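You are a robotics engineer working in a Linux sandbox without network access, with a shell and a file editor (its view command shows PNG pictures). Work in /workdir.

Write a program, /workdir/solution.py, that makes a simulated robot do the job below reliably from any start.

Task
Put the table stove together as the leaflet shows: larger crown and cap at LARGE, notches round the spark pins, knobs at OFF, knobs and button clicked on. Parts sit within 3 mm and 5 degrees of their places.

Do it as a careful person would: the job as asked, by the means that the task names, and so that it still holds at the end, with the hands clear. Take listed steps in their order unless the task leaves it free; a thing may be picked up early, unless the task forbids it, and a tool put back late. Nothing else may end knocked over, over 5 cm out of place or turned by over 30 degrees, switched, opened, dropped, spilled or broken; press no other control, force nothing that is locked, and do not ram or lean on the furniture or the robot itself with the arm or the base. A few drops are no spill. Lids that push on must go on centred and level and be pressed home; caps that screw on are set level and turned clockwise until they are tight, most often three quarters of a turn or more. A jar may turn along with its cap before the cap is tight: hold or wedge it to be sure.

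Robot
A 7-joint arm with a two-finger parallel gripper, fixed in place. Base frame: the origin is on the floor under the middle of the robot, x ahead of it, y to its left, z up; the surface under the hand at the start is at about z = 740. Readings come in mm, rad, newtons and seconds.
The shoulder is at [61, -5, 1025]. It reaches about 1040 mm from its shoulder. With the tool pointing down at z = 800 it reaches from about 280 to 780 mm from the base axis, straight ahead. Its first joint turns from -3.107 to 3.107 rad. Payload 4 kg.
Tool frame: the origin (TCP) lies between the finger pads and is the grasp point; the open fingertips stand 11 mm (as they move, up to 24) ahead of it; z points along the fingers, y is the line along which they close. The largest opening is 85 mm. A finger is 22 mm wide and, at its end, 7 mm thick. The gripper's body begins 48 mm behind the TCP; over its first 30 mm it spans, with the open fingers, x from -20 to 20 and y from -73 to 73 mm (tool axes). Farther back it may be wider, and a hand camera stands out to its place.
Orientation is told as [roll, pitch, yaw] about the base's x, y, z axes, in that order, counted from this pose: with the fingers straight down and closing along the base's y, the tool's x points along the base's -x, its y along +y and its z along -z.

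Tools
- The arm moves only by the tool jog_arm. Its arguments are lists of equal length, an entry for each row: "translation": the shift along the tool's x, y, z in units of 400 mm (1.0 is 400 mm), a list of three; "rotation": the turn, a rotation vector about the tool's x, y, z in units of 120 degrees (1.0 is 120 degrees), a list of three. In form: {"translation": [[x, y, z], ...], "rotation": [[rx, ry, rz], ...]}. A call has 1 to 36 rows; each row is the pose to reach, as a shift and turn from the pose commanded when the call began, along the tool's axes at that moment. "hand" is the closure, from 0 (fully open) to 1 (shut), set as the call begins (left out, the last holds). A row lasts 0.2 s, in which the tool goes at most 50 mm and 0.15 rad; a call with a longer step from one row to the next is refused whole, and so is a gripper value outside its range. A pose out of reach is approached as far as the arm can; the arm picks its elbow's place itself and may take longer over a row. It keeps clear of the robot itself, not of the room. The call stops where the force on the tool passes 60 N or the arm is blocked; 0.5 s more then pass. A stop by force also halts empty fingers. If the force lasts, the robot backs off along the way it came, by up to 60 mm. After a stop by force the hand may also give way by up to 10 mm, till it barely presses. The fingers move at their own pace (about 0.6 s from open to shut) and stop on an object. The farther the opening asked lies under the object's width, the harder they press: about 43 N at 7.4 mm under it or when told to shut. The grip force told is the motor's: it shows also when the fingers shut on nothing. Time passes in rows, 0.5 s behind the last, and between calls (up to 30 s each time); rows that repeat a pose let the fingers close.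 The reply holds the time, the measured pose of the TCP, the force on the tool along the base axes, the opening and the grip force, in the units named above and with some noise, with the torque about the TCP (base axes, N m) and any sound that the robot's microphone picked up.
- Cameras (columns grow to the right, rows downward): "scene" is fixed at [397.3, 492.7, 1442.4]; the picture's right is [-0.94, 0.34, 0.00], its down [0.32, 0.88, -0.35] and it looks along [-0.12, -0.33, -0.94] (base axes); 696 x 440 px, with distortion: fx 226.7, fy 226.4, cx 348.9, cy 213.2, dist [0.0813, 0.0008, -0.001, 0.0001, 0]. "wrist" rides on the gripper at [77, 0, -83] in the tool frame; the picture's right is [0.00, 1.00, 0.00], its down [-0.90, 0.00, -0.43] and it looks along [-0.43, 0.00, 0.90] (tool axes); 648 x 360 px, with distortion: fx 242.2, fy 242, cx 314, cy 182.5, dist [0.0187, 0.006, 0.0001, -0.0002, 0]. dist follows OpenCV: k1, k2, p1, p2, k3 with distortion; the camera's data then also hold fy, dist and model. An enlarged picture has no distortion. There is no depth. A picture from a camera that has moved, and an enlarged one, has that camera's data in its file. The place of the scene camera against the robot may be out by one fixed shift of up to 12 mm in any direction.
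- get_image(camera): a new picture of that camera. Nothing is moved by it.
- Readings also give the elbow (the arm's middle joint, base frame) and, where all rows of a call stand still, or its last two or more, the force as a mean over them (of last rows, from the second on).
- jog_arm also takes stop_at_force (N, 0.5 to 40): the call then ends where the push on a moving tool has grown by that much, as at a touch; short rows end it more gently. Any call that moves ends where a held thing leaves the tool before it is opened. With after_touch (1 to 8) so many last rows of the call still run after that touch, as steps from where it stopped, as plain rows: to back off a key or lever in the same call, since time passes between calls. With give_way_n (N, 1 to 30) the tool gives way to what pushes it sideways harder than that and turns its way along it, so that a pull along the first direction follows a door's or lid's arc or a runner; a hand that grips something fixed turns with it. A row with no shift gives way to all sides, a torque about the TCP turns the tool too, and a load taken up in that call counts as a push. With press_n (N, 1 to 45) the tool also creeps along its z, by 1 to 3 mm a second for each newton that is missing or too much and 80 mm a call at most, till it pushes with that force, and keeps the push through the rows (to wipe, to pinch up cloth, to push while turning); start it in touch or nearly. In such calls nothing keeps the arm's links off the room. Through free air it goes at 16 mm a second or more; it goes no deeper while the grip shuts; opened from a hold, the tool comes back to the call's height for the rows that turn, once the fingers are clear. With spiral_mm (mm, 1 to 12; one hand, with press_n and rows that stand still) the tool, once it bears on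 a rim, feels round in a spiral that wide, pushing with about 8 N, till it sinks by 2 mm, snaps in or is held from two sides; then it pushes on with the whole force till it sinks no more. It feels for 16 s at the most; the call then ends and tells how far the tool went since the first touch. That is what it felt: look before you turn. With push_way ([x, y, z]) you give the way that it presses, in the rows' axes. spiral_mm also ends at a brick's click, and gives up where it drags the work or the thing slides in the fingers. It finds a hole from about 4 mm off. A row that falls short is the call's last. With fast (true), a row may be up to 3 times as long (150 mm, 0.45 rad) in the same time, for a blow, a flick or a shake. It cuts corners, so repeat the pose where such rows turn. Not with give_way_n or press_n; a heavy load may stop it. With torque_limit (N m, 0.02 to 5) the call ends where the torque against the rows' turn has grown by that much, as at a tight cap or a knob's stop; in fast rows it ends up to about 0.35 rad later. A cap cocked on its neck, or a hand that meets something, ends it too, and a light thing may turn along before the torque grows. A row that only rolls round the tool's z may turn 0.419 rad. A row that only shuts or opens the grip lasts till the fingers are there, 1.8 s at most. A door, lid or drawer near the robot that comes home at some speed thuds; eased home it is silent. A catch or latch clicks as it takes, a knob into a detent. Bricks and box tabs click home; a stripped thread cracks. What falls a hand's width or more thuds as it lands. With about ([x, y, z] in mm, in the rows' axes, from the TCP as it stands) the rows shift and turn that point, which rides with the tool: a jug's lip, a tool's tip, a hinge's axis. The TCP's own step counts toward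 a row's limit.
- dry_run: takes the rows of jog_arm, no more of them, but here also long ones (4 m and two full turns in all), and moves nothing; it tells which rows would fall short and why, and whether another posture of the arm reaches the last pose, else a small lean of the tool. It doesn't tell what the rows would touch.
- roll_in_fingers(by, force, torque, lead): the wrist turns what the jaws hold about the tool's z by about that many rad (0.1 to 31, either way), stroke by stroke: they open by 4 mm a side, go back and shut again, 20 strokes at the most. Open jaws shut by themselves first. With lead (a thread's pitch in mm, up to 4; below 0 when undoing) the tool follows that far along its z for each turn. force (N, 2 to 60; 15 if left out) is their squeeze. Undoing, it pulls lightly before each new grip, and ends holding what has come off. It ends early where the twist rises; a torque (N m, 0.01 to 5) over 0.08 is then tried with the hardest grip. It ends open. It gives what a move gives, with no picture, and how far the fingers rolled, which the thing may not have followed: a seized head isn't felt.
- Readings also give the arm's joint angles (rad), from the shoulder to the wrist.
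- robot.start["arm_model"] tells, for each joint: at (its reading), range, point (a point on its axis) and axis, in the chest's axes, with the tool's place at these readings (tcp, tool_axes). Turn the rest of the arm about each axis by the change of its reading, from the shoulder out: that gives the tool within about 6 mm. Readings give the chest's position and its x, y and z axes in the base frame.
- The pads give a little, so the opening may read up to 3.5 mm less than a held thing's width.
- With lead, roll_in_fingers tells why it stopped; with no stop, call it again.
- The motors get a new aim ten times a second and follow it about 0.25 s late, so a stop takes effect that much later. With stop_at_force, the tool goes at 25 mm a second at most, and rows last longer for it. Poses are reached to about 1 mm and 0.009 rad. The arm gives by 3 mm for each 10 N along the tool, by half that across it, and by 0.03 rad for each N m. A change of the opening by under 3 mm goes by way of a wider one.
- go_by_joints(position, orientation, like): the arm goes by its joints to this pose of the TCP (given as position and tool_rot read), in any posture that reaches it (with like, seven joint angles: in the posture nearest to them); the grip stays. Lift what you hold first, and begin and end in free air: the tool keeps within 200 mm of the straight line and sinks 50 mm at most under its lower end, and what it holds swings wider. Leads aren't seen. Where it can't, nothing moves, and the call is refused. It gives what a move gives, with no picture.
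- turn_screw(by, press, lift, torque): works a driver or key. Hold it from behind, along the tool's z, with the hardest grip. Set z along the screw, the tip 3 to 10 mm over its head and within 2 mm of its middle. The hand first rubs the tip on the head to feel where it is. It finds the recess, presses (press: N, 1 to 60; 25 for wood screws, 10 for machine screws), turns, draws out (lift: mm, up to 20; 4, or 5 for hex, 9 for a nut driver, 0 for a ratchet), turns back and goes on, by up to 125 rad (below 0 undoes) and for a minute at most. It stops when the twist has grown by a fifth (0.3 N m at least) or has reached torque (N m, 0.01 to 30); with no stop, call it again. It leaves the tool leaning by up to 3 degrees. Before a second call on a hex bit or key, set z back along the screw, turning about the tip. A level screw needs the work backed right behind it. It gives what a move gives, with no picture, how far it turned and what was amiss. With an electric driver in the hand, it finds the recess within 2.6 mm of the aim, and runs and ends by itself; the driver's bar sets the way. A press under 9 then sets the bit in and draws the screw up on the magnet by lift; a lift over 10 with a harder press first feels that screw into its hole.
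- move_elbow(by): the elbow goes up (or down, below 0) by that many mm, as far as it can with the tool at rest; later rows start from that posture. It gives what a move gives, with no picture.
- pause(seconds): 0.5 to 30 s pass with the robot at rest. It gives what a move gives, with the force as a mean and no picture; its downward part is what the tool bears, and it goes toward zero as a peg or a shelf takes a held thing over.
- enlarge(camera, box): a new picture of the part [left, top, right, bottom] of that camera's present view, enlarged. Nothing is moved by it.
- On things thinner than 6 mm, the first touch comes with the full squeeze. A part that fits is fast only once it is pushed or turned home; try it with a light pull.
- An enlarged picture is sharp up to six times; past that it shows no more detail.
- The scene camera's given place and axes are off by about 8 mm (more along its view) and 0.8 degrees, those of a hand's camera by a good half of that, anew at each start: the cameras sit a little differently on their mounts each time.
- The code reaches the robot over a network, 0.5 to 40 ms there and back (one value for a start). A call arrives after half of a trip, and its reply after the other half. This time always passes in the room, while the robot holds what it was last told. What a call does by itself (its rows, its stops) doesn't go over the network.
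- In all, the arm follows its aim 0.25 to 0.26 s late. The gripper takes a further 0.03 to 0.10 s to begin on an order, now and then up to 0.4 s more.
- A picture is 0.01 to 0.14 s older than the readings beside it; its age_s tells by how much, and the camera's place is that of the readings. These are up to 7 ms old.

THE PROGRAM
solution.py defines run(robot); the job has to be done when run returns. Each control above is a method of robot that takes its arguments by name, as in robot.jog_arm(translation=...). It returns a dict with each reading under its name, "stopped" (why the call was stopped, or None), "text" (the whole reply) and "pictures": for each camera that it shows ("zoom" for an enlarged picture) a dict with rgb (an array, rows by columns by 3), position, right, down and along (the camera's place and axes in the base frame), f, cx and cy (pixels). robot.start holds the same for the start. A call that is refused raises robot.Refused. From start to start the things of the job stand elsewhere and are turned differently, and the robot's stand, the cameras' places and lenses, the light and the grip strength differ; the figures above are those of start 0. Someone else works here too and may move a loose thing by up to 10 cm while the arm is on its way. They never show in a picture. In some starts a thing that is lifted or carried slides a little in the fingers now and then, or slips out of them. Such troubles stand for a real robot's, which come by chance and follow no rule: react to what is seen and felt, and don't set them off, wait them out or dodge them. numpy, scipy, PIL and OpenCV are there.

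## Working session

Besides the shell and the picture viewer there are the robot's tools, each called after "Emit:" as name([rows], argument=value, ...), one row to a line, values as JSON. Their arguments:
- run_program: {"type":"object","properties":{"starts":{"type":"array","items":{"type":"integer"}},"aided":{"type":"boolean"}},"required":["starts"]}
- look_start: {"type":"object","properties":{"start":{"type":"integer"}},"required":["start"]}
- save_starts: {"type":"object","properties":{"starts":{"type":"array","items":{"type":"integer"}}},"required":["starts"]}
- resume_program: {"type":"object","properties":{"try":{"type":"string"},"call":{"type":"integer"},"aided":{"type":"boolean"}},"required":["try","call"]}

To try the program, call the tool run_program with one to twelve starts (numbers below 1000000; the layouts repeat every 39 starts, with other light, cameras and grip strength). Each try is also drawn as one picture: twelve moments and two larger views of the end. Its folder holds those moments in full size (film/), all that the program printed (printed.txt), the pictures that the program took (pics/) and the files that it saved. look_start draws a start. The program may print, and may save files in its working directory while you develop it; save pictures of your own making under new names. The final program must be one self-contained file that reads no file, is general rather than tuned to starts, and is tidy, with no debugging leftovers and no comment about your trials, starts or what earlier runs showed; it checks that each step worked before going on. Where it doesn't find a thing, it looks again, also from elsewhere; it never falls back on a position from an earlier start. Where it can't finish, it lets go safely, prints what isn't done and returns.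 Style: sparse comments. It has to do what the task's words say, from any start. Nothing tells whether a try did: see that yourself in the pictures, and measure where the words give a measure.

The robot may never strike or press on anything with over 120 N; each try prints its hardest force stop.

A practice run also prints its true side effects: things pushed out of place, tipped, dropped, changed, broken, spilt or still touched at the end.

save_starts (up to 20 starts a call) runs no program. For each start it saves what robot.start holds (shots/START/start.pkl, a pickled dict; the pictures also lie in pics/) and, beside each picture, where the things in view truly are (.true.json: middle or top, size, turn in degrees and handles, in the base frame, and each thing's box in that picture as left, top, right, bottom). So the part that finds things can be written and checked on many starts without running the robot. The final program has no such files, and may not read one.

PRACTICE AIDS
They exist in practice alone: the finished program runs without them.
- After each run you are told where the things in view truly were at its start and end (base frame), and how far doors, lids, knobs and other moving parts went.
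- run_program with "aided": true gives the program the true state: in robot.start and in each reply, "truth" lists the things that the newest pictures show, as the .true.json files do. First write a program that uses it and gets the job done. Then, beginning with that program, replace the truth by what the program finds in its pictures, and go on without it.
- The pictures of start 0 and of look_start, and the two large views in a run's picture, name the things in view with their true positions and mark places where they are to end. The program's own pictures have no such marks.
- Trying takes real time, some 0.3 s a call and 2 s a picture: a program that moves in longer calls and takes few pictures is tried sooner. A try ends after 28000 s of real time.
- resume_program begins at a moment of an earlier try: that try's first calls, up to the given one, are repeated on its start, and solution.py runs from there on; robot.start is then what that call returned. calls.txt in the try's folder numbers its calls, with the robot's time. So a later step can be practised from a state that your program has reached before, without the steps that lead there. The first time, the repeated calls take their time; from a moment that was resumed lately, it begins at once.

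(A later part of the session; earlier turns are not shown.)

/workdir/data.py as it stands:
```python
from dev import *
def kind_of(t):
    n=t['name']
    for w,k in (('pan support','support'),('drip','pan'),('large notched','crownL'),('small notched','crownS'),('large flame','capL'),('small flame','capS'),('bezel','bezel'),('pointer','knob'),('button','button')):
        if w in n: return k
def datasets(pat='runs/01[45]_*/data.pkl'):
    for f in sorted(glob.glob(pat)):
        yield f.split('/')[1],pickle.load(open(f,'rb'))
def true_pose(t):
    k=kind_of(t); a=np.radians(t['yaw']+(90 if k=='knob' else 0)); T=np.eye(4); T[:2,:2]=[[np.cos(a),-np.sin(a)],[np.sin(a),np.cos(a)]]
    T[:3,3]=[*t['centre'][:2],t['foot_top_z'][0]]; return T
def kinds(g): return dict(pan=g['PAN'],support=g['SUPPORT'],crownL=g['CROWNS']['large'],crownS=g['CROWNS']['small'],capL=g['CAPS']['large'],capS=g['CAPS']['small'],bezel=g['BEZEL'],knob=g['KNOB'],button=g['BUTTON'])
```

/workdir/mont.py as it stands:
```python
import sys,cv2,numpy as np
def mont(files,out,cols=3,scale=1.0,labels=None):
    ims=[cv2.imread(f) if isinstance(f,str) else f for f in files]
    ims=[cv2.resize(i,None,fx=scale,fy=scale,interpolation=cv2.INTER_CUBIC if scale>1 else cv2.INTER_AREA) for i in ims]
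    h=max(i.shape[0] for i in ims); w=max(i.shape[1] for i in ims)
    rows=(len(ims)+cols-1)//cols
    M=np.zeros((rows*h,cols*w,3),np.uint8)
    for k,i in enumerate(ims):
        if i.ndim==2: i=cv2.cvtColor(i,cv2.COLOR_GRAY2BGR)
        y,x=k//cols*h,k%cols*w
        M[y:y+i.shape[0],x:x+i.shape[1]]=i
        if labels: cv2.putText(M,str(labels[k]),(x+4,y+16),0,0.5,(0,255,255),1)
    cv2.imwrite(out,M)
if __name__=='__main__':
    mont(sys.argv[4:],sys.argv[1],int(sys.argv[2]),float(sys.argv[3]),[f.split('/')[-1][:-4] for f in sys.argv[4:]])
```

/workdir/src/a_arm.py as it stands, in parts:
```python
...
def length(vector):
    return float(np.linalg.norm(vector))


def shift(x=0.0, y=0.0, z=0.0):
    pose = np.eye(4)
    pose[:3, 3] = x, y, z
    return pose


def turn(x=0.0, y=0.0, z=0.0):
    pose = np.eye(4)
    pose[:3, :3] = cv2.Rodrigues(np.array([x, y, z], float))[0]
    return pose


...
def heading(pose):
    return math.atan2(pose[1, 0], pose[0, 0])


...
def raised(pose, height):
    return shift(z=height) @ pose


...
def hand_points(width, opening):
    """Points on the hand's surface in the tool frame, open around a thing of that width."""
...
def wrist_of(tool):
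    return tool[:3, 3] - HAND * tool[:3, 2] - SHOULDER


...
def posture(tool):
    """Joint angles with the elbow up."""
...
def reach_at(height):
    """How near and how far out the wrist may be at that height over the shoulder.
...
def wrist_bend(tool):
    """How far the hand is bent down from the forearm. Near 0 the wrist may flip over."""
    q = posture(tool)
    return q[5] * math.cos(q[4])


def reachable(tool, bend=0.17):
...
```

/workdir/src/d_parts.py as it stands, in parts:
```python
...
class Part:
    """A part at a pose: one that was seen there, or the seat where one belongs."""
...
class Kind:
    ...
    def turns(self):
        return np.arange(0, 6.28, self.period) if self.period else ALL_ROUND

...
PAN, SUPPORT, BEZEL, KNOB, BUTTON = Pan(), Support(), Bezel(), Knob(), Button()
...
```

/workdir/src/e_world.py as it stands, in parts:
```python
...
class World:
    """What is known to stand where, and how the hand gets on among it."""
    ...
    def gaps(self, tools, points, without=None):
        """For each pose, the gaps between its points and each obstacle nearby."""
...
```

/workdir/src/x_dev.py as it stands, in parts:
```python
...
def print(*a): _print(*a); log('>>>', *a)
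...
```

```bash
cd /workdir; n=$(grep -n "not between" runs/029_start115/log.txt | head -1 | cut -d: -f1); sed -n "$((n-14)),$((n+22))p" runs/029_start115/log.txt | cut -c1-170; echo; n=$(grep -n "held thing left" runs/029_start120/log.txt | head -1 | cut -d: -f1); sed -n "$((n-10)),$((n+22))p" runs/029_start120/log.txt | cut -c1-190; ls runs/029_start120/pics/*wrist.png | tail -30 | head -8
```

```text
223 is_seated<g knob bezel score 0.62 sight 1.00 swell 0.0 [-0.7  0.3  0.  -0.   0.  -0. ] [311.2 -81.5 794.9] lean 0.0 
seated knob bezel
  224 jog {'translation': 8} [210.1 117.5 874.9] [ 0.21  0.18 -0.51  2.39  0.12  0.75 -0.14] [ 0.3  0.2 -0.9] 52.5 0.1 
225 recognise<examine knob score 0.79 sight 1.00 swell -0.1 [0.1 0.  0.2 0.6 0.2 1.6] [226.  131.1 740.2] lean 0.2 
  226 jog {'translation': 4, 'hand': 0.8176470588235294} [210.4 117.4 874.9] [ 0.2   0.18 -0.51  2.39  0.12  0.75 -0.14] [-0.5  0.3 -0.9] 15.7 0.0 
  227 jog {'translation': 10} [226.4 135.1 831.6] [ 0.36  0.36 -0.55  2.42  0.49  0.59  0.17] [-0.7 -0.3 -0.1] 15.7 0.0 
228 measure<approach knob score 0.80 sight 1.00 swell 0.1 [-0.4  0.3 -0.1 -0.   0.2  0.2] [225.6 130.7 740.1] lean 0.0 
228 measure<approach knob score 0.82 sight 1.00 swell 0.0 [-0.  -0.  -0.  -0.   0.   0.1] [225.6 130.7 740.1] lean 0.0 
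228 measure<approach knob score 0.82 sight 1.00 swell -0.0 [ 0.  -0.  -0.2  0.   0.   0.2] [225.6 130.8 740.1] lean 0.0 
  229 jog {'translation': 2} [225.4 134.5 826.7] [ 0.38  0.37 -0.53  2.43  0.51  0.57  0.15] [-0.5 -0.4  0.3] 15.7 0.1 
  230 jog {'translation': 9, 'stop_at_force': 4} [226.3 134.9 782.3] [ 0.55  0.51 -0.34  2.48  0.72  0.39 -0.05] [0.4 0.1 0.2] 15.7 0.1 
  231 jog {'translation': 4, 'hand': 1.0} [226.4 134.9 782.2] [ 0.55  0.51 -0.34  2.48  0.72  0.38 -0.06] [-0.1  0.   0.2] 0.1 32.5 
232 pick<fill knob score 0.00 sight 0.41 swell -0.0 [-0.   0.5  0.   0.   0.   0. ] [224.4 131.2 740.3] lean 0.1 
  233 jog {'translation': 4, 'hand': 0.8176470588235294} [226.4 134.9 782.2] [ 0.55  0.51 -0.34  2.48  0.72  0.38 -0.06] [-0.2 -0.4 -0.1] 15.8 0.1 
>>> Trying again: the knob is not between the fingers.
  234 jog {'translation': 2} [225.8 135.  802.4] [ 0.45  0.45 -0.46  2.46  0.64  0.48  0.02] [-0.4 -0.6  0.5] 15.8 0.1 
  235 jog {'translation': 11} [260.7 163.4 959.2] [ 0.26  0.27 -0.53  1.94  0.12  1.28 -0.15] [-0.3  0.5 -0.7] 15.8 0.2 
237 recognise<examine knob score 0.78 sight 1.00 swell -0.0 [-0.8  0.3 -1.3  0.1  0.5  0.9] [244.2  82.4 739.6] lean 0.0 
>>> search knob level
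  238 jog {'translation': 5} [235.   78.4 875.7] [ 0.07  0.23 -0.4   2.33  0.1   0.83 -0.14] [0.4 0.1 0.3] 15.8 0.1 
239 recognise<examine knob score 0.73 sight 1.00 swell -0.1 [ 0.  -0.1  0.3  0.1  0.2 -0.3] [244.5  82.9 740. ] lean 0.3 
>>> Trying again: the knob cannot be gripped where it lies.
  240 jog {'translation': 2} [234.5  78.2 896.6] [ 0.05  0.17 -0.41  2.29  0.07  0.92 -0.1 ] [-0.7 -0.3  1. ] 15.8 0.0 
  241 jog {'translation': 4} [275.2  96.3 960. ] [ 0.07  0.2  -0.41  2.01  0.07  1.26 -0.1 ] [ 0.  -0.7  0.1] 15.8 0.1 
>>> search knob level
  243 jog {'translation': 4} [235.5  79.  876.4] [ 0.08  0.23 -0.4   2.32  0.1   0.84 -0.13] [ 0.3 -0.7  0.2] 15.8 0.1 
244 recognise<examine knob score 0.72 sight 1.00 swell -0.1 [ 0.  -0.1  0.2 -0.1  0.2 -0.5] [244.4  82.6 739.7] lean 0.2 
>>> Trying again: the knob cannot be gripped where it lies.
  245 jog {'translation': 2} [236.   78.8 896.6] [ 0.06  0.18 -0.4   2.29  0.07  0.92 -0.09] [ 0.4 -0.3  0. ] 15.8 0.1 
  246 jog {'translation': 4} [276.8  97.  960.1] [ 0.08  0.21 -0.4   2.    0.06  1.26 -0.09] [0.  0.2 0.1] 15.8 0.0 
>>> search knob level
  248 jog {'translation': 4} [235.6  78.3 875.6] [ 0.08  0.23 -0.39  2.33  0.1   0.83 -0.12] [-0.8  0.5 -0.6] 15.8 0.1 
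249 recognise<examine knob score 0.70 sight 1.00 swell -0.1 [ 0.  -0.1  0.3 -0.1  0.3 -1.9] [244.4  82.6 739.9] lean 0.2 
>>> Trying again: the knob cannot be gripped where it lies.
  250 jog {'translation': 2} [235.5  79.  895.5] [ 0.07  0.18 -0.39  2.29  0.07  0.92 -0.09] [-0.6  0.5  0.4] 15.8 0.1 
  251 jog {'translation': 4} [276.2  97.  959.4] [ 0.09  0.2  -0.39  2.    0.06  1.25 -0.09] [0.1 0.  1. ] 15.8 0.1 
>>> search knob level

97 measure<approach small crown score 0.99 sight 1.00 swell -0.1 [-0.1  0.1  0.1 -0.  -0.   0. ] [ 577.5 -289.2  743.8] lean 0.0 
  98 jog {'translation': 2} [ 577.4 -289.4  819.9] [-0.27  0.91  0.49  1.25 -0.44  1.08  0.11] [-0.7 -0.1 -1. ] 60.6 0.0 
  99 jog {'translation': 9, 'stop_at_force': 4} [ 577.2 -288.8  774.8] [-0.28  0.97  0.46  1.28 -0.46  0.99  0.12] [-0.1  0.  -0.1] 60.6 0.0 
  100 jog {'translation': 4, 'hand': 0.5823529411764705} [ 577.3 -288.8  775.2] [-0.28  0.97  0.46  1.28 -0.46  0.99  0.12] [1.2 0.3 0.4] 49.4 32.4 
101 pick<fill small crown score 0.94 sight 0.81 swell -0.0 [-1.   0.6  0.2  0.7 -0.2  0.1] [ 577.7 -288.9  743.8] lean 0.6 
101 pick<fill small crown score 0.94 sight 0.81 swell -0.0 [-0.  0. -0.  0. -0. -0.] [ 577.7 -288.8  743.8] lean 0.7 
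101 pick<fill small crown score 0.94 sight 0.81 swell -0.0 [-0.  0. -0.  0. -0. -0.] [ 577.7 -288.9  743.8] lean 0.7 
101 pick<fill small crown score 0.94 sight 0.81 swell -0.0 [-0.  0. -0.  0. -0. -0.] [ 577.7 -288.8  743.8] lean 0.7 
  102 jog {'translation': 3} [ 578.3 -288.1  805.4] [-0.28  0.93  0.48  1.26 -0.44  1.05  0.11] [ 0.1 -0.1 -1.4] 35.8 0.1 
>>> Trying again: the small crown slipped out of the fingers.
  103 jog {'translation': 2} [ 577.8 -288.   805. ] [-0.28  0.93  0.47  1.26 -0.44  1.05  0.11] [ 0.5 -0.6  0.5] 35.8 0.1 stopped in row 1: the held thing left the tool; the commande
  104 jog {'translation': 6} [ 523.6 -256.8  958.4] [-0.19  0.5   0.49  1.55 -0.3   0.98  0.25] [1.4 0.  0. ] 35.8 0.1 
106 recognise<examine small crown score 1.00 sight 1.00 swell -0.1 [-0.1 -0.1  0.3 -0.2  0.4 -0. ] [ 581.6 -287.7  744.1] lean 0.2 
>>> search small crown level
  107 jog {'translation': 4} [ 528.1 -257.7  873.4] [-0.21  0.62  0.46  1.66 -0.39  0.78  0.33] [ 0.8 -0.4  0.3] 35.8 0.1 
108 recognise<examine small crown score 1.00 sight 1.00 swell -0.1 [-0.3 -0.1  0.3 -0.3  1.2 -0. ] [ 581.4 -287.8  743.9] lean 0.3 
  109 jog {'translation': 4, 'hand': 0.28823529411764703} [ 528.1 -257.8  873.6] [-0.21  0.62  0.46  1.66 -0.39  0.78  0.33] [ 0.1 -0.5 -0.3] 60.7 0.1 
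  110 jog {'translation': 5} [ 581.1 -288.6  825.5] [-0.33  0.89  0.36  1.23 -0.33  1.07  0.04] [-0.6  0.7  0.9] 60.7 0.1 
111 measure<approach small crown score 0.99 sight 1.00 swell -0.1 [ 0.1  0.1 -0.  -0.2  0.1 -0. ] [ 581.6 -287.7  743.9] lean 0.2 
111 measure<approach small crown score 0.99 sight 1.00 swell -0.1 [ 0.  0. -0. -0.  0.  0.] [ 581.6 -287.7  743.9] lean 0.2 
111 measure<approach small crown score 0.99 sight 1.00 swell -0.1 [-0.1  0.1  0.1 -0.  -0.   0. ] [ 581.4 -287.6  743.7] lean 0.0 
  112 jog {'translation': 2} [ 581.9 -287.7  820.2] [-0.32  0.9   0.37  1.24 -0.33  1.06  0.02] [ 0.   0.2 -0.3] 60.7 0.1 
  113 jog {'translation': 10, 'stop_at_force': 4} [ 581.7 -287.4  774.8] [-0.33  0.96  0.35  1.26 -0.35  0.97  0.04] [-0.4 -0.1 -0.1] 60.7 0.0 
  114 jog {'translation': 4, 'hand': 0.5823529411764705} [ 581.7 -287.4  774.9] [-0.33  0.96  0.35  1.26 -0.35  0.97  0.04] [ 0.2 -0.5 -0.9] 49.6 32.7 
115 pick<fill small crown score 0.92 sight 0.82 swell -0.0 [-0.8  0.6  0.2  0.5 -0.1  0.1] [ 581.7 -287.7  744. ] lean 0.3 
115 pick<fill small crown score 0.92 sight 0.82 swell -0.0 [-0.   0.  -0.   0.1 -0.  -0. ] [ 581.7 -287.7  744. ] lean 0.4 
115 pick<fill small crown score 0.92 sight 0.81 swell -0.0 [-0.  0. -0.  0. -0. -0.] [ 581.7 -287.7  744. ] lean 0.4 
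115 pick<fill small crown score 0.92 sight 0.82 swell -0.0 [-0.   0.  -0.   0.1 -0.  -0. ] [ 581.7 -287.7  744. ] lean 0.4 
  116 jog {'translation': 2} [ 581.1 -288.5  805.7] [-0.33  0.92  0.36  1.25 -0.33  1.03  0.02] [-0.3 -0.5 -1.7] 49.6 32.7 
  117 jog {'translation': 19} [ 509.2 -180.2  883.5] [-0.47  0.58 -0.13  1.62  0.09  0.94  1.61] [-0.2  0.1  0.2] 49.6 32.8 
  118 jog {'translation': 11} [ 477.5 -131.5  868.4] [-0.58  0.55 -0.39  1.8   0.26  0.84  2.31] [-0.1 -0.1 -0.1] 49.6 33.4 
119 check_load<g small crown score 0.90 sight 0.83 swell -0.0 [-0.1  0.  -0.2 -0.  -0.   0. ] [ 478.1 -132.5  837. ] lean 0.1 
119 check_load<g small crown score 0.90 sight 0.83 swell -0.0 [-0.1  0.  -0.1 -0.  -0.   0. ] [ 478.1 -132.4  837.1] lean 0.0 
runs/029_start120/pics/036_wrist.png
runs/029_start120/pics/040_wrist.png
runs/029_start120/pics/045_wrist.png
runs/029_start120/pics/126_wrist.png
runs/029_start120/pics/282_wrist.png
runs/029_start120/pics/298_wrist.png
runs/029_start120/pics/327_wrist.png
runs/029_start120/pics/343_wrist.png
```

View /workdir/runs/029_start120/film.png

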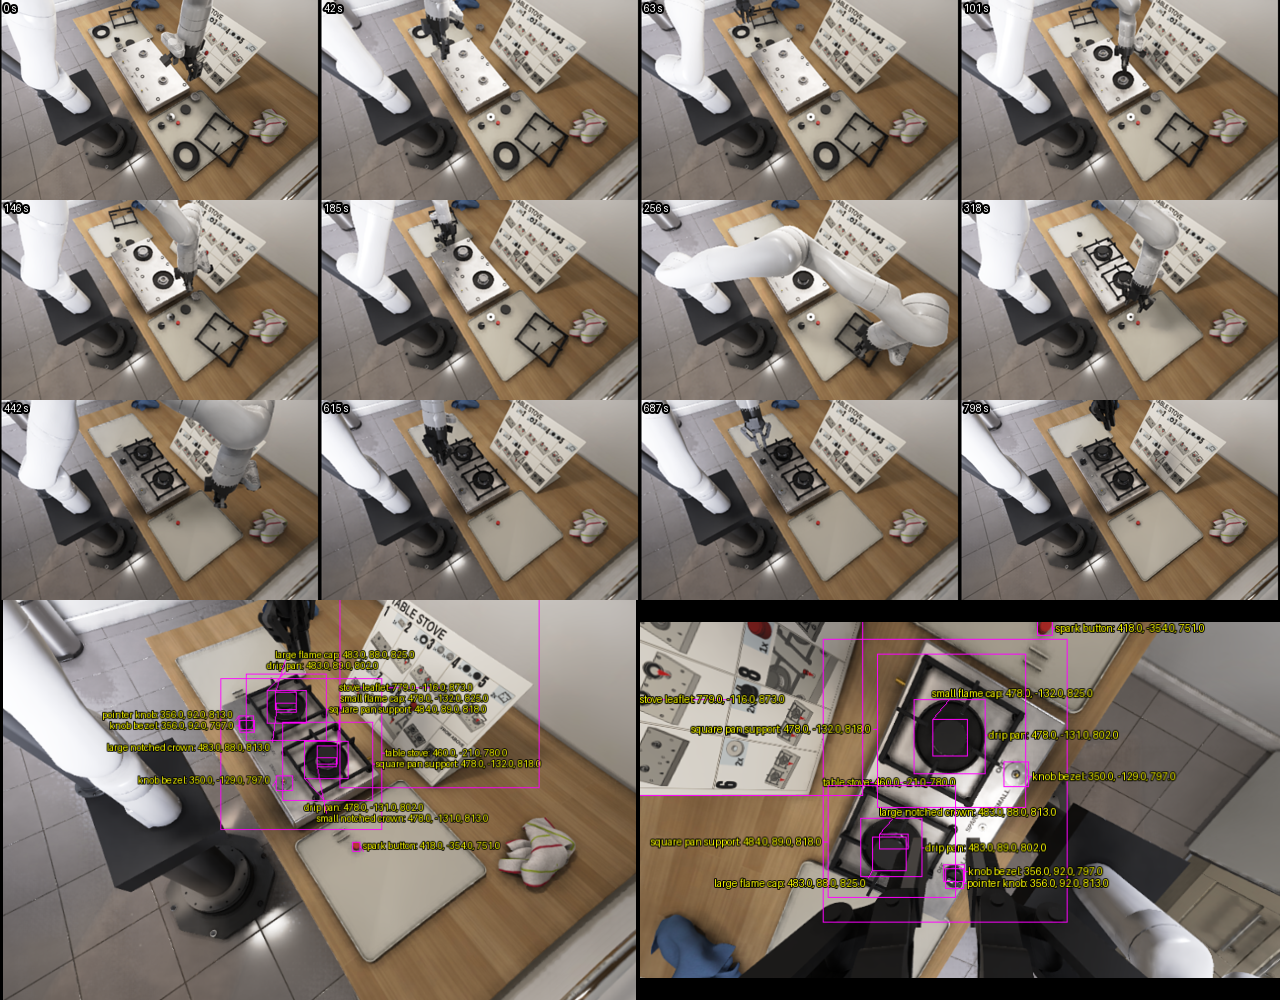

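```bash
cd /workdir; n=$(grep -n "row 8: the held" runs/029_start120/log.txt | head -1 | cut -d: -f1); sed -n "$((n-6)),$((n+16))p" runs/029_start120/log.txt | cut -c1-190; python3 mont.py v/m1.png 2 1.3 runs/029_start120/pics/{282,298,327,343}_wrist.png
```

```text
  254 jog {'translation': 4, 'hand': 1.0} [456.  365.4 784. ] [ 0.93  0.84  0.33  1.5  -0.33  0.85 -1.03] [0.  0.9 0. ] 9.2 33.5 
255 pick<fill knob score 0.91 sight 0.50 swell 0.3 [-0.8  0.1  0.7  0.2  0.2 -0. ] [455.8 365.  744.1] lean 0.2 
255 pick<fill knob score 0.90 sight 0.49 swell 0.3 [ 0.1 -0.   0.2  0.1  0.   0.1] [455.9 365.  744.3] lean 0.3 
255 pick<fill knob score 0.92 sight 0.50 swell 0.3 [ 0.3 -0.   0.3  0.   0.6  0.1] [455.9 365.  744.4] lean 0.8 
255 pick<fill knob score 0.90 sight 0.49 swell 0.3 [ 0.1 -0.   0.2  0.1  0.   0.1] [455.9 365.  744.3] lean 0.3 
  256 jog {'translation': 2} [456.4 365.3 814.3] [ 0.94  0.8   0.34  1.48 -0.31  0.92 -1.04] [ 0.  -0.4  0.7] 8.8 32.5 
  257 jog {'translation': 12} [412.3 240.9 900.5] [ 0.81  0.45  0.3   1.81 -0.17  0.91 -0.68] [ 0.1 -0.1 -0.1] 0.0 26.7 thud stopped in row 8: the held thing left the tool; the commande
>>> Trying again: the arm was stopped on its way: stopped in row 8: the held thing left the tool; the commanded pose is now the measured one.
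  258 jog {'translation': 2} [411.8 241.8 919.9] [ 0.82  0.42  0.31  1.78 -0.15  0.97 -0.7 ] [-0.9 -0.4 -0.1] 0.0 27.2 
  259 jog {'translation': 9} [375.4 217.4 963.1] [ 0.71  0.21  0.13  1.92 -0.04  0.93  0.04] [0.3 0.4 0.1] 0.0 26.5 
261 stray1 knob score 0.33 sight 1.00 swell -0.2 [ 0.3 -0.   0.7 -0.2  1.4  2.1] [446.3 221.8 776.7] lean 35.7 
262 stray1 knob score 0.25 sight 1.00 swell 0.1 [-0.1 -0.1 -0.  -1.   1.7 -4.4] [563.2 161.6 791.3] lean 17.1 
263 stray1 knob score 0.32 sight 1.00 swell 0.0 [ 0.1  0.1 -0.1  0.2 -0.2 -1.9] [473.5 137.8 795.7] lean 32.6 
264 stray1 knob score 0.35 sight 1.00 swell 0.0 [-0.5 -0.5  0.7 -2.2 -1.1 -7.6] [442.5 218.  810.9] lean 47.4 
>>> search knob misses
  265 jog {'translation': 17} [ 298.4 -274.4  865.2] [-0.34  0.35  0.66  2.23 -0.48  0.51  0.5 ] [-0.5  0.1  0.2] 0.0 27.0 
266 recognise<examine knob score 0.77 sight 1.00 swell 0.0 [ 0.  -0.1  0.1 -0.2 -0.2 -0.5] [ 342.5 -321.3  743.5] lean 0.1 
  267 jog {'translation': 4, 'hand': 0.7588235294117647} [ 298.5 -274.2  865.2] [-0.34  0.35  0.66  2.23 -0.48  0.51  0.5 ] [0.5 0.1 0.5] 20.7 0.1 
  268 jog {'translation': 6} [ 341.6 -321.   833.4] [-0.49  0.59  0.52  1.89 -0.41  0.76  0.78] [ 0.2  0.5 -0.4] 20.7 0.1 
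269 measure<approach knob score 0.81 sight 1.00 swell -0.0 [-0.4 -0.1  0.2  0.1  0.2  0.1] [ 342.1 -321.2  743.7] lean 0.2 
269 measure<approach knob score 0.84 sight 1.00 swell -0.0 [-0. -0. -0.  0.  0.  0.] [ 342.1 -321.2  743.7] lean 0.2 
269 measure<approach knob score 0.84 sight 1.00 swell 0.0 [-0.  -0.  -0.   0.   0.  -0.1] [ 342.1 -321.2  743.6] lean 0.0 
  270 jog {'translation': 2} [ 342.2 -321.3  829.3] [-0.5   0.6   0.51  1.9  -0.42  0.75  0.79] [0.6 0.1 0.1] 20.7 0.0 
```

View /workdir/v/m1.png

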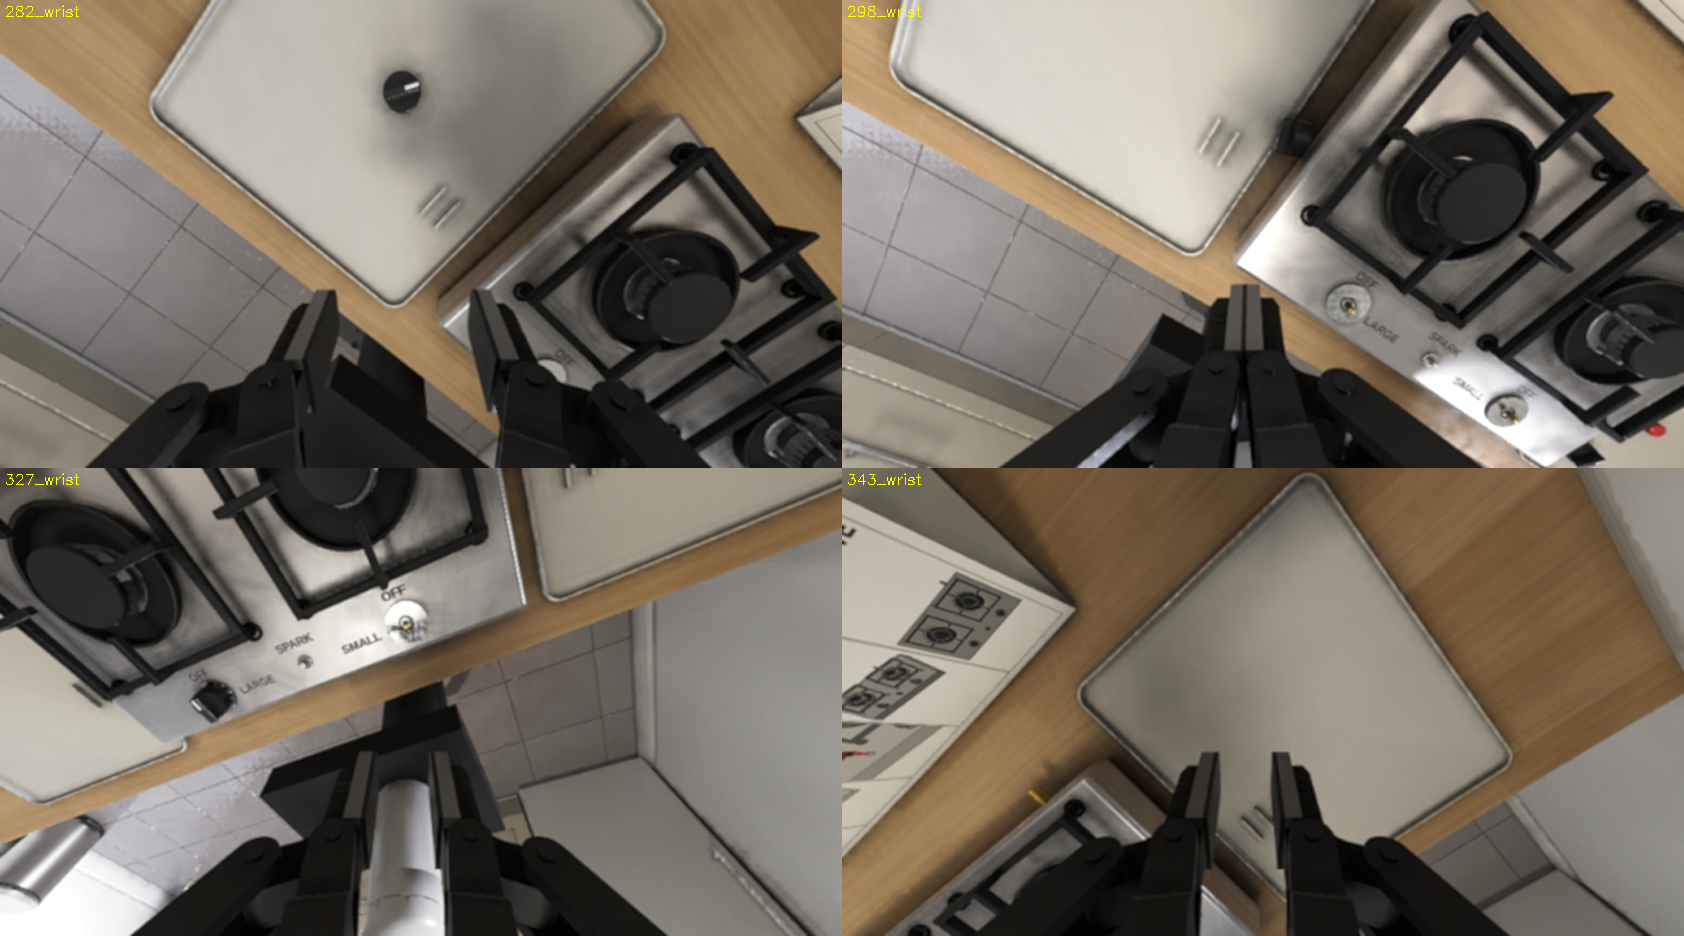

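```bash
cd /workdir; cat > t43.py <<'E'
from rp import *
import time
def world_at(x,y,deg,filled):
    st=shift(x,y,794.6)@turn(z=math.radians(deg))
    w=World(st,-1); w.trays=[w.table@shift(-395,-10),w.table@shift(395,-10)]
    w.filled=w.seats[:filled]; return w
if __name__=='__main__':
    w=world_at(415,30,-89,10)
    p=Part(KNOB,shift(244.4,82.6,740)@turn(z=math.radians(82)))
    for hold in KNOB.holds:
        for spare in (7,):
            tools=[p.pose@turn(z=a)@hold.tool for a in KNOB.turns()]
            for t in tools:
                g=w.gaps([t],hand_points(hold.width,hold.width+spare),p)[0]
                if g.min()>-3:
                    q=posture(t); wr=wrist_of(t)
                    print(hold.width,round(math.degrees(heading(hold.axes))),round(hold.cost,1),'gap',round(g.min(),1),g.argmin(),reachable(t),reachable(raised(t,50)),q.round(2),round(length(wr[:2])),np.round(reach_at(wr[2])),round(wrist_bend(t),2))
E
python3 t43.py | cut -c1-150 | awk 'NR<=6 || NR%3==0' | head -70
```

```text
8.5 0 0.0 gap 5.9 1 False False [0.42 0.45 0.   2.63 0.   0.06 1.01] 202 [244. 721.] 0.06
8.5 0 1.8 gap 2.2 1 False False [ 0.18  0.46  0.    2.7  -2.    0.16 -3.03] 180 [245. 721.] -0.07
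8.5 0 1.8 gap 2.2 1 False True [0.6  0.47 0.   2.54 0.45 0.26 0.39] 233 [245. 721.] 0.23
8.5 180 0.0 gap 5.9 1 False False [ 0.42  0.45  0.    2.63 -0.    0.06 -2.13] 202 [244. 721.] 0.06
8.5 180 1.8 gap 2.2 1 False True [ 0.6   0.47  0.    2.54  0.45  0.26 -2.75] 233 [245. 721.] 0.23
8.5 180 1.8 gap 2.2 1 False False [ 0.18  0.46  0.    2.7  -2.    0.16  0.11] 180 [245. 721.] -0.07
32.2 60 20.4 gap -0.7 1 False False [ 1.18  0.68  0.    2.72  1.83  0.45 -0.59] 186 [252. 724.] -0.11
32.2 70 20.4 gap 3.9 1 False False [ 1.21  0.73  0.    2.8   2.16  0.55 -0.81] 161 [252. 724.] -0.3
32.2 80 18.6 gap 5.5 1 False False [ 0.9   0.65  0.    2.85  2.57  0.54 -0.69] 145 [250. 723.] -0.46
32.2 90 15.0 gap 0.8 1 False False [ 0.42  0.51  0.    2.64 -3.14  0.01 -0.56] 202 [247. 722.] -0.01
32.2 100 15.0 gap 7.8 1 False False [ 0.42  0.51  0.    2.64 -3.14  0.01 -0.39] 202 [247. 722.] -0.01
32.2 100 18.6 gap 0.1 2 False False [ 0.74  0.79  0.    2.97  2.89  0.86 -0.52] 117 [250. 723.] -0.84
32.2 120 16.8 gap -2.4 1 False False [ 0.43  0.56  0.    2.81  3.12  0.38 -0.03] 152 [248. 722.] -0.38
32.2 -130 22.2 gap 0.8 1 False False [1.31 0.75 0.   2.57 1.24 0.52 2.84] 230 [253. 724.] 0.17
32.2 -120 22.2 gap 1.8 1 False False [1.39 0.78 0.   2.67 1.56 0.52 2.59] 202 [253. 724.] 0.01
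32.2 -110 20.4 gap 3.9 1 False False [1.21 0.73 0.   2.8  2.16 0.55 2.33] 161 [252. 724.] -0.3
32.2 -100 16.8 gap -0.9 1 False False [0.62 0.54 0.   2.75 2.68 0.27 2.66] 168 [248. 722.] -0.24
32.2 -100 22.2 gap 7.5 0 False False [1.53 0.98 0.   2.89 2.24 0.77 1.98] 141 [253. 724.] -0.47
32.2 -90 16.8 gap 7.3 1 False False [0.59 0.55 0.   2.78 2.81 0.31 2.74] 162 [248. 722.] -0.3
32.2 -80 16.8 gap 8.4 0 False False [0.54 0.56 0.   2.79 2.93 0.35 2.84] 157 [248. 722.] -0.34
32.2 -70 15.0 gap -0.8 1 False False [0.42 0.51 0.   2.64 3.14 0.01 2.93] 202 [247. 722.] -0.01
32.2 -20 24.0 gap -2.6 1 False False [-0.99  1.16  0.    2.87 -2.12  0.78 -1.79] 141 [251. 723.] -0.4
```

```bash
cd /workdir; ls; wc -l src/*.py; cat build.sh; cat src/a_arm.py
```

```text
ba1.py
base.py
build.sh
data.py
dev.py
dr.py
kin.py
lg.sh
mont.py
old
pics
rp.py
runs
shots
sl.py
solution.py
src
start0
t1.py
t10.py
t11.py
t12.py
t13.py
t14.py
t15.py
t16.py
t17.py
t18.py
t19.py
t2.py
t20.py
t21.py
t22.py
t23.py
t24.py
t25.py
t26.py
t27.py
t28.py
t29.py
t3.py
t30.py
t31.py
t32.py
t33.py
t34.py
t35.py
t36.py
t37.py
t38.py
t39.py
t4.py
t40.py
t41.py
t42.py
t43.py
t5.py
t6.py
t7.py
t8.py
t9.py
tab2.py
v
vis0.py
  315 src/a_arm.py
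  315 src/b_view.py
   74 src/c_stove.py
  304 src/d_parts.py
  185 src/e_world.py
  182 src/f_job.py
  304 src/g_fit.py
   53 src/x_collect.py
   62 src/x_dev.py
   37 src/x_drop.py
   20 src/x_exp.py
   16 src/x_log.py
 1867 total
#!/bin/bash
cd /workdir; cat src/[a-h]_*.py ${@} > solution.py; python3 -c "import ast;ast.parse(open('solution.py').read())"; wc -l solution.py
"""Puts the table stove together: drip pans, crowns, caps, pan supports, bezels, knobs, button.

Lengths are in mm and angles in rad. A pose is a 4 x 4 matrix in the base frame. A part's frame
lies in the middle of its underside; the stove's lies on its top plate, with y toward the back.
"""
import itertools
import math

import cv2
import numpy as np
from scipy.optimize import least_squares
from scipy.spatial.transform import Rotation


class Trouble(Exception):
    """A step did not go as planned, and may be tried again."""


class Stuck(Exception):
    """The job cannot go on."""


# ---------------------------------------------------------------- geometry

def wrap(angle, period=2 * math.pi):
    return (angle + period / 2) % period - period / 2


def length(vector):
    return float(np.linalg.norm(vector))


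def shift(x=0.0, y=0.0, z=0.0):
    pose = np.eye(4)
    pose[:3, 3] = x, y, z
    return pose


def turn(x=0.0, y=0.0, z=0.0):
    pose = np.eye(4)
    pose[:3, :3] = cv2.Rodrigues(np.array([x, y, z], float))[0]
    return pose


def step(six):
    return shift(*six[:3]) @ turn(*six[3:6])


def difference(a, b):
    """Shift and rotation vector that lead from pose a to pose b, in a's axes."""
    d = np.linalg.inv(a) @ b
    return np.r_[d[:3, 3], Rotation.from_matrix(d[:3, :3]).as_rotvec()]


def size(change):
    """How far a shift and turn moves the rim of a part."""
    return length(change * [1, 1, 1, 40, 40, 40])


def carry(pose, points):
    return np.asarray(points, float) @ pose[:3, :3].T + pose[:3, 3]


def local(pose, points):
    return (np.asarray(points, float) - pose[:3, 3]) @ pose[:3, :3]


def heading(pose):
    return math.atan2(pose[1, 0], pose[0, 0])


def lean(pose):
    return math.acos(np.clip(pose[2, 2], -1, 1))


def raised(pose, height):
    return shift(z=height) @ pose


def circle(radius, z, count=48):
    angles = np.arange(count) * 2 * math.pi / count
    return np.c_[radius * np.cos(angles), radius * np.sin(angles), np.full(count, float(z))]


def box(xs, ys, zs):
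    return np.array(list(itertools.product(xs, ys, zs)), float)


class Block:
    """An upright obstacle with rounded corners, hollow if it has a wall."""

    def __init__(self, pose, half, top, rounding=None, wall=None):
        self.pose, self.half, self.top, self.wall = pose, np.broadcast_to(half, 2), top, wall
        self.rounding = min(self.half) if rounding is None else rounding

    def gap(self, points):
        """How far the points are from it. Heights are known better, and so count more."""
        points = local(self.pose, points)
        x, y = (np.abs(points[..., k]) - self.half[k] + self.rounding for k in (0, 1))
        side = np.hypot(np.maximum(x, 0), np.maximum(y, 0)) + np.minimum(np.maximum(x, y), 0) - self.rounding
        if self.wall:
            side = np.maximum(side, -side - self.wall)
        return np.maximum(side, 2.5 * (points[..., 2] - self.top))


# ---------------------------------------------------------------- arm

SHOULDER = np.array([60.0, 0.0, 1024.8])
UPPER_ARM, FOREARM, HAND = 420.8, 314.3, 309.6
NEAREST, FARTHEST = 253.0, 724.0
DOWN = turn(x=math.pi)
CAMERA = np.array([77.0, 0.0, -83.0])
FULL_OPENING = 85.0


def fingertip(opening):
    """How far the fingertips stand ahead of the TCP."""
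    return math.sqrt(57.15 ** 2 - (opening / 2 - 4.9) ** 2) - 32.04


def hand_points(width, opening):
    """Points on the hand's surface in the tool frame, open around a thing of that width."""
    y, z = opening / 2, fingertip(width)
    side = np.r_[box(np.linspace(-11, 11, 5), (y, y + 3.5, y + 7), (z,)),
                 box((-11, 11), (y, y + 7), z - np.array([5, 10, 17, 25, 38])),
                 box((-8, -4, 0, 4, 8), (y + 14,), (z - 5,)), box((-8, 8), (y + 10,), (z - 3,)),
                 box((-8, 8), (y + 14,), (z - 20, z - 38)),
                 box((-20, 0, 20), (y, y + 16, y + 32), (z - 42,)), box((-20, 20), (0, 37, 73), (-60,)),
                 box((60, 100), (0, 20), (-65, -115)), box((-65,), (0, 20), (-85, -130)), box((80,), (25,), (-160,))]
    return np.concatenate([side, side * [1, -1, 1]] + [circle(48, z, 8) for z in (-75, -150, -230, -310)])


def wrist_of(tool):
    return tool[:3, 3] - HAND * tool[:3, 2] - SHOULDER


def azimuth(point):
    return math.atan2(point[1] - SHOULDER[1], point[0] - SHOULDER[0])


def posture(tool):
    """Joint angles with the elbow up."""
    wrist = wrist_of(tool)
    span = length(wrist)
    swing = math.atan2(wrist[1], wrist[0])
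    bend = math.acos(np.clip((span ** 2 - UPPER_ARM ** 2 - FOREARM ** 2) / (2 * UPPER_ARM * FOREARM), -1, 1))
    lift = math.acos(wrist[2] / span) - math.atan2(FOREARM * math.sin(bend), UPPER_ARM + FOREARM * math.cos(bend))
    m = turn(y=-lift - bend) @ turn(z=-swing) @ tool @ turn(z=math.pi)
    return np.array([swing, lift, 0.0, bend, -math.atan2(m[1, 2], m[0, 2]),
                     math.acos(np.clip(m[2, 2], -1, 1)), -math.atan2(m[2, 1], -m[2, 0])])


def reach_at(height):
    """How near and how far out the wrist may be at that height over the shoulder.

    The upper arm keeps leaning forward: past the upright, the shoulder would wind itself up.
    """
    elbow = UPPER_ARM * np.array([math.sin(0.13), math.cos(0.13)])
    near = max(math.sqrt(max(NEAREST ** 2 - height ** 2, 0)),
               elbow[0] + math.sqrt(max(FOREARM ** 2 - (elbow[1] - height) ** 2, 0)))
    return near, math.sqrt(max(FARTHEST ** 2 - height ** 2, 0))


def wrist_bend(tool):
    """How far the hand is bent down from the forearm. Near 0 the wrist may flip over."""
    q = posture(tool)
    return q[5] * math.cos(q[4])


def reachable(tool, bend=0.17):
    wrist = wrist_of(tool)
    near, far = reach_at(wrist[2])
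    if not near <= length(wrist[:2]) <= far:
        return False
    q = posture(tool)
    return wrist_bend(tool) > bend and abs(q[4]) < 1.3 and q[5] < 1.97 and abs(q[6]) < 2.65


def within_reach(tool):
    """The pose, moved toward or away from the robot as far as the reach and the wrist demand."""
    wrist = wrist_of(tool)
    near, far = reach_at(wrist[2])
    radius = length(wrist[:2])
    for allowed in np.clip(np.clip(radius, near - 5, far + 5) + np.arange(0, 100, 3), 0, far + 5):
        moved = shift(*wrist[:2] * (allowed / radius - 1)) @ tool
        if wrist_bend(moved) > 0.15:
            break
    return moved


def spin_and_tilt(tool):
    """The tool's turn about the vertical, counted from outward, and its tilt in its own axes."""
    axis = np.cross([0, 0, -1], tool[:3, 2])
    tilt = axis / max(length(axis), 1e-9) * math.acos(np.clip(-tool[2, 2], -1, 1))
    plumb = turn(*-tilt) @ tool
    return wrap(heading(plumb) - azimuth(tool[:3, 3])), tilt @ plumb[:3, :3]


class Arm:
    """Moves the tool to poses in the base frame.

    Rows count from the commanded pose, which no reading tells and which the arm meets only to
    about a millimetre, so it is tracked here with a Kalman filter.
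    """
    GIVE = np.array([0.15, 0.15, 0.3])      # mm for each newton along the tool's axes
    SCATTER = np.diag([0.6 ** 2] * 3 + [0.002 ** 2] * 3)

    def __init__(self, robot):
        self.robot = robot
        self.sounds = []
        self.read(robot.start)
        self.forget()

    def read(self, reply):
        self.pose = shift(*reply['position'])
        self.pose[:3, :3] = Rotation.from_euler('xyz', reply['tool_rot']).as_matrix() @ np.diag([-1, 1, -1])
        self.joints, self.elbow = np.array(reply['joint angles']), np.array(reply['elbow'])
        self.opening = reply['opening']
        self.force = np.array(reply['contact_force'])
        self.stopped = reply.get('stopped')
        self.short = 'out of reach' in reply['text']
        self.sounds += str(reply.get('heard', '')).replace(',', ' ').split()

    def twisted(self):
        """Whether the arm has left the posture for which the moves are planned."""
        across = np.cross([0, 0, 1], wrist_of(self.pose))
        return (self.short or self.joints[1] < -0.1 or self.joints[5] < 0
                or abs((self.elbow - SHOULDER) @ across) > 200 * length(across))

    def forget(self):
        self.aim, self.doubt = self.pose.copy(), self.SCATTER.copy()

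    def track(self, aim):
        way = aim[:3, 3] - self.aim[:3, 3]
        moved = np.abs(difference(self.aim, aim)).max() > 1e-6
        self.aim = aim
        if not moved or length(self.force) > 8:
            return
        spread = np.eye(6)
        spread[:3, 3:] = np.cross(way, np.eye(3))
        self.doubt = spread @ self.doubt @ spread.T + self.SCATTER * (0.01 + length(way) / 1000)
        gain = self.doubt @ np.linalg.inv(self.doubt + self.SCATTER)
        error = difference(aim, self.pose).reshape(2, 3) @ aim[:3, :3].T
        change = gain @ error.ravel()
        self.aim = aim @ step((change.reshape(2, 3) @ aim[:3, :3]).ravel())
        self.doubt = self.doubt - gain @ self.doubt

    def follow(self, poses, **options):
        """Runs through the poses; returns whether the last one was reached."""
        while poses:
            rows = np.array([difference(self.aim, pose) for pose in poses[:36]])
            rows /= [400] * 3 + [math.radians(120)] * 3
            count = max(1, np.cumprod(np.abs(rows).max(1) < 0.99).sum())
            self.read(self.robot.jog_arm(translation=rows[:count, :3].tolist(),
                                         rotation=rows[:count, 3:].tolist(), **options))
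            if self.stopped or self.short or 'press_n' in options:
                self.forget()
                return False
            self.track(poses[count - 1])
            poses = poses[count:]
        return True

    def line(self, goal, pace=35.0, rest=0, **options):
        way = difference(self.aim, goal)
        count = max(1, math.ceil(length(way[:3]) / pace), math.ceil(length(way[3:]) / 0.12))
        poses = [self.aim @ step(way * k / count) for k in range(1, count + 1)]
        return self.follow(poses + poses[-1:] * rest, **options)

    def route(self, goals):
        """Poses on a way through the goals that never turns the wrist through its stop."""
        poses, start = [], self.aim
        spin, tilt = spin_and_tilt(start)
        spin = self.joints[6] + wrap(spin - self.joints[6])
        for goal in goals:
            goal_spin, goal_tilt = spin_and_tilt(goal)
            for t in np.linspace(0, 1, 100):
                point = start[:3, 3] * (1 - t) + goal[:3, 3] * t
                facing = azimuth(point) + spin * (1 - t) + goal_spin * t
                poses.append(within_reach(shift(*point) @ turn(z=facing) @ DOWN
                                          @ turn(*tilt * (1 - t) + goal_tilt * t)))
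            start, spin, tilt = goal, goal_spin, goal_tilt
        rows = [self.aim]
        for pose, following in zip(poses, poses[1:]):
            way = difference(rows[-1], following)
            if length(way[:3]) > 36 or length(way[3:]) > 0.12:
                rows.append(pose)
        return rows[1:] + poses[-1:]

    def sweep(self, goals):
        """Goes through free air by way of the goals."""
        rows = self.route(goals)
        if not self.follow(rows + rows[-1:]):
            raise Trouble(f'the arm was stopped on its way: {self.stopped or "out of reach"}')

    def press(self, force, rows=8, **options):
        self.follow([self.aim] * rows, press_n=force, push_way=(-self.aim[2, :3]).tolist(), **options)

    def ease_off(self):
        """Takes back most of a push: as far as the arm has given way to it, so that nothing is lifted."""
        if self.force[2] > 6:
            self.line(self.aim @ shift(*0.85 * self.GIVE * (self.force @ self.aim[:3, :3])), rest=1)
            self.forget()

    def settle(self, goal):
        """Goes to the goal by the joints, into the posture with the elbow up."""
        angles = Rotation.from_matrix(goal[:3, :3] @ np.diag([-1, 1, -1])).as_euler('xyz')
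        try:
            self.read(self.robot.go_by_joints(position=goal[:3, 3].tolist(), orientation=angles.tolist(),
                                              like=posture(goal).tolist()))
        except self.robot.Refused as refusal:
            raise Trouble(f'the arm finds no way: {refusal}') from refusal
        self.forget()

    def grip(self, opening):
        self.follow([self.aim] * 4, hand=float(np.clip(1 - opening / FULL_OPENING, 0, 1)))
```

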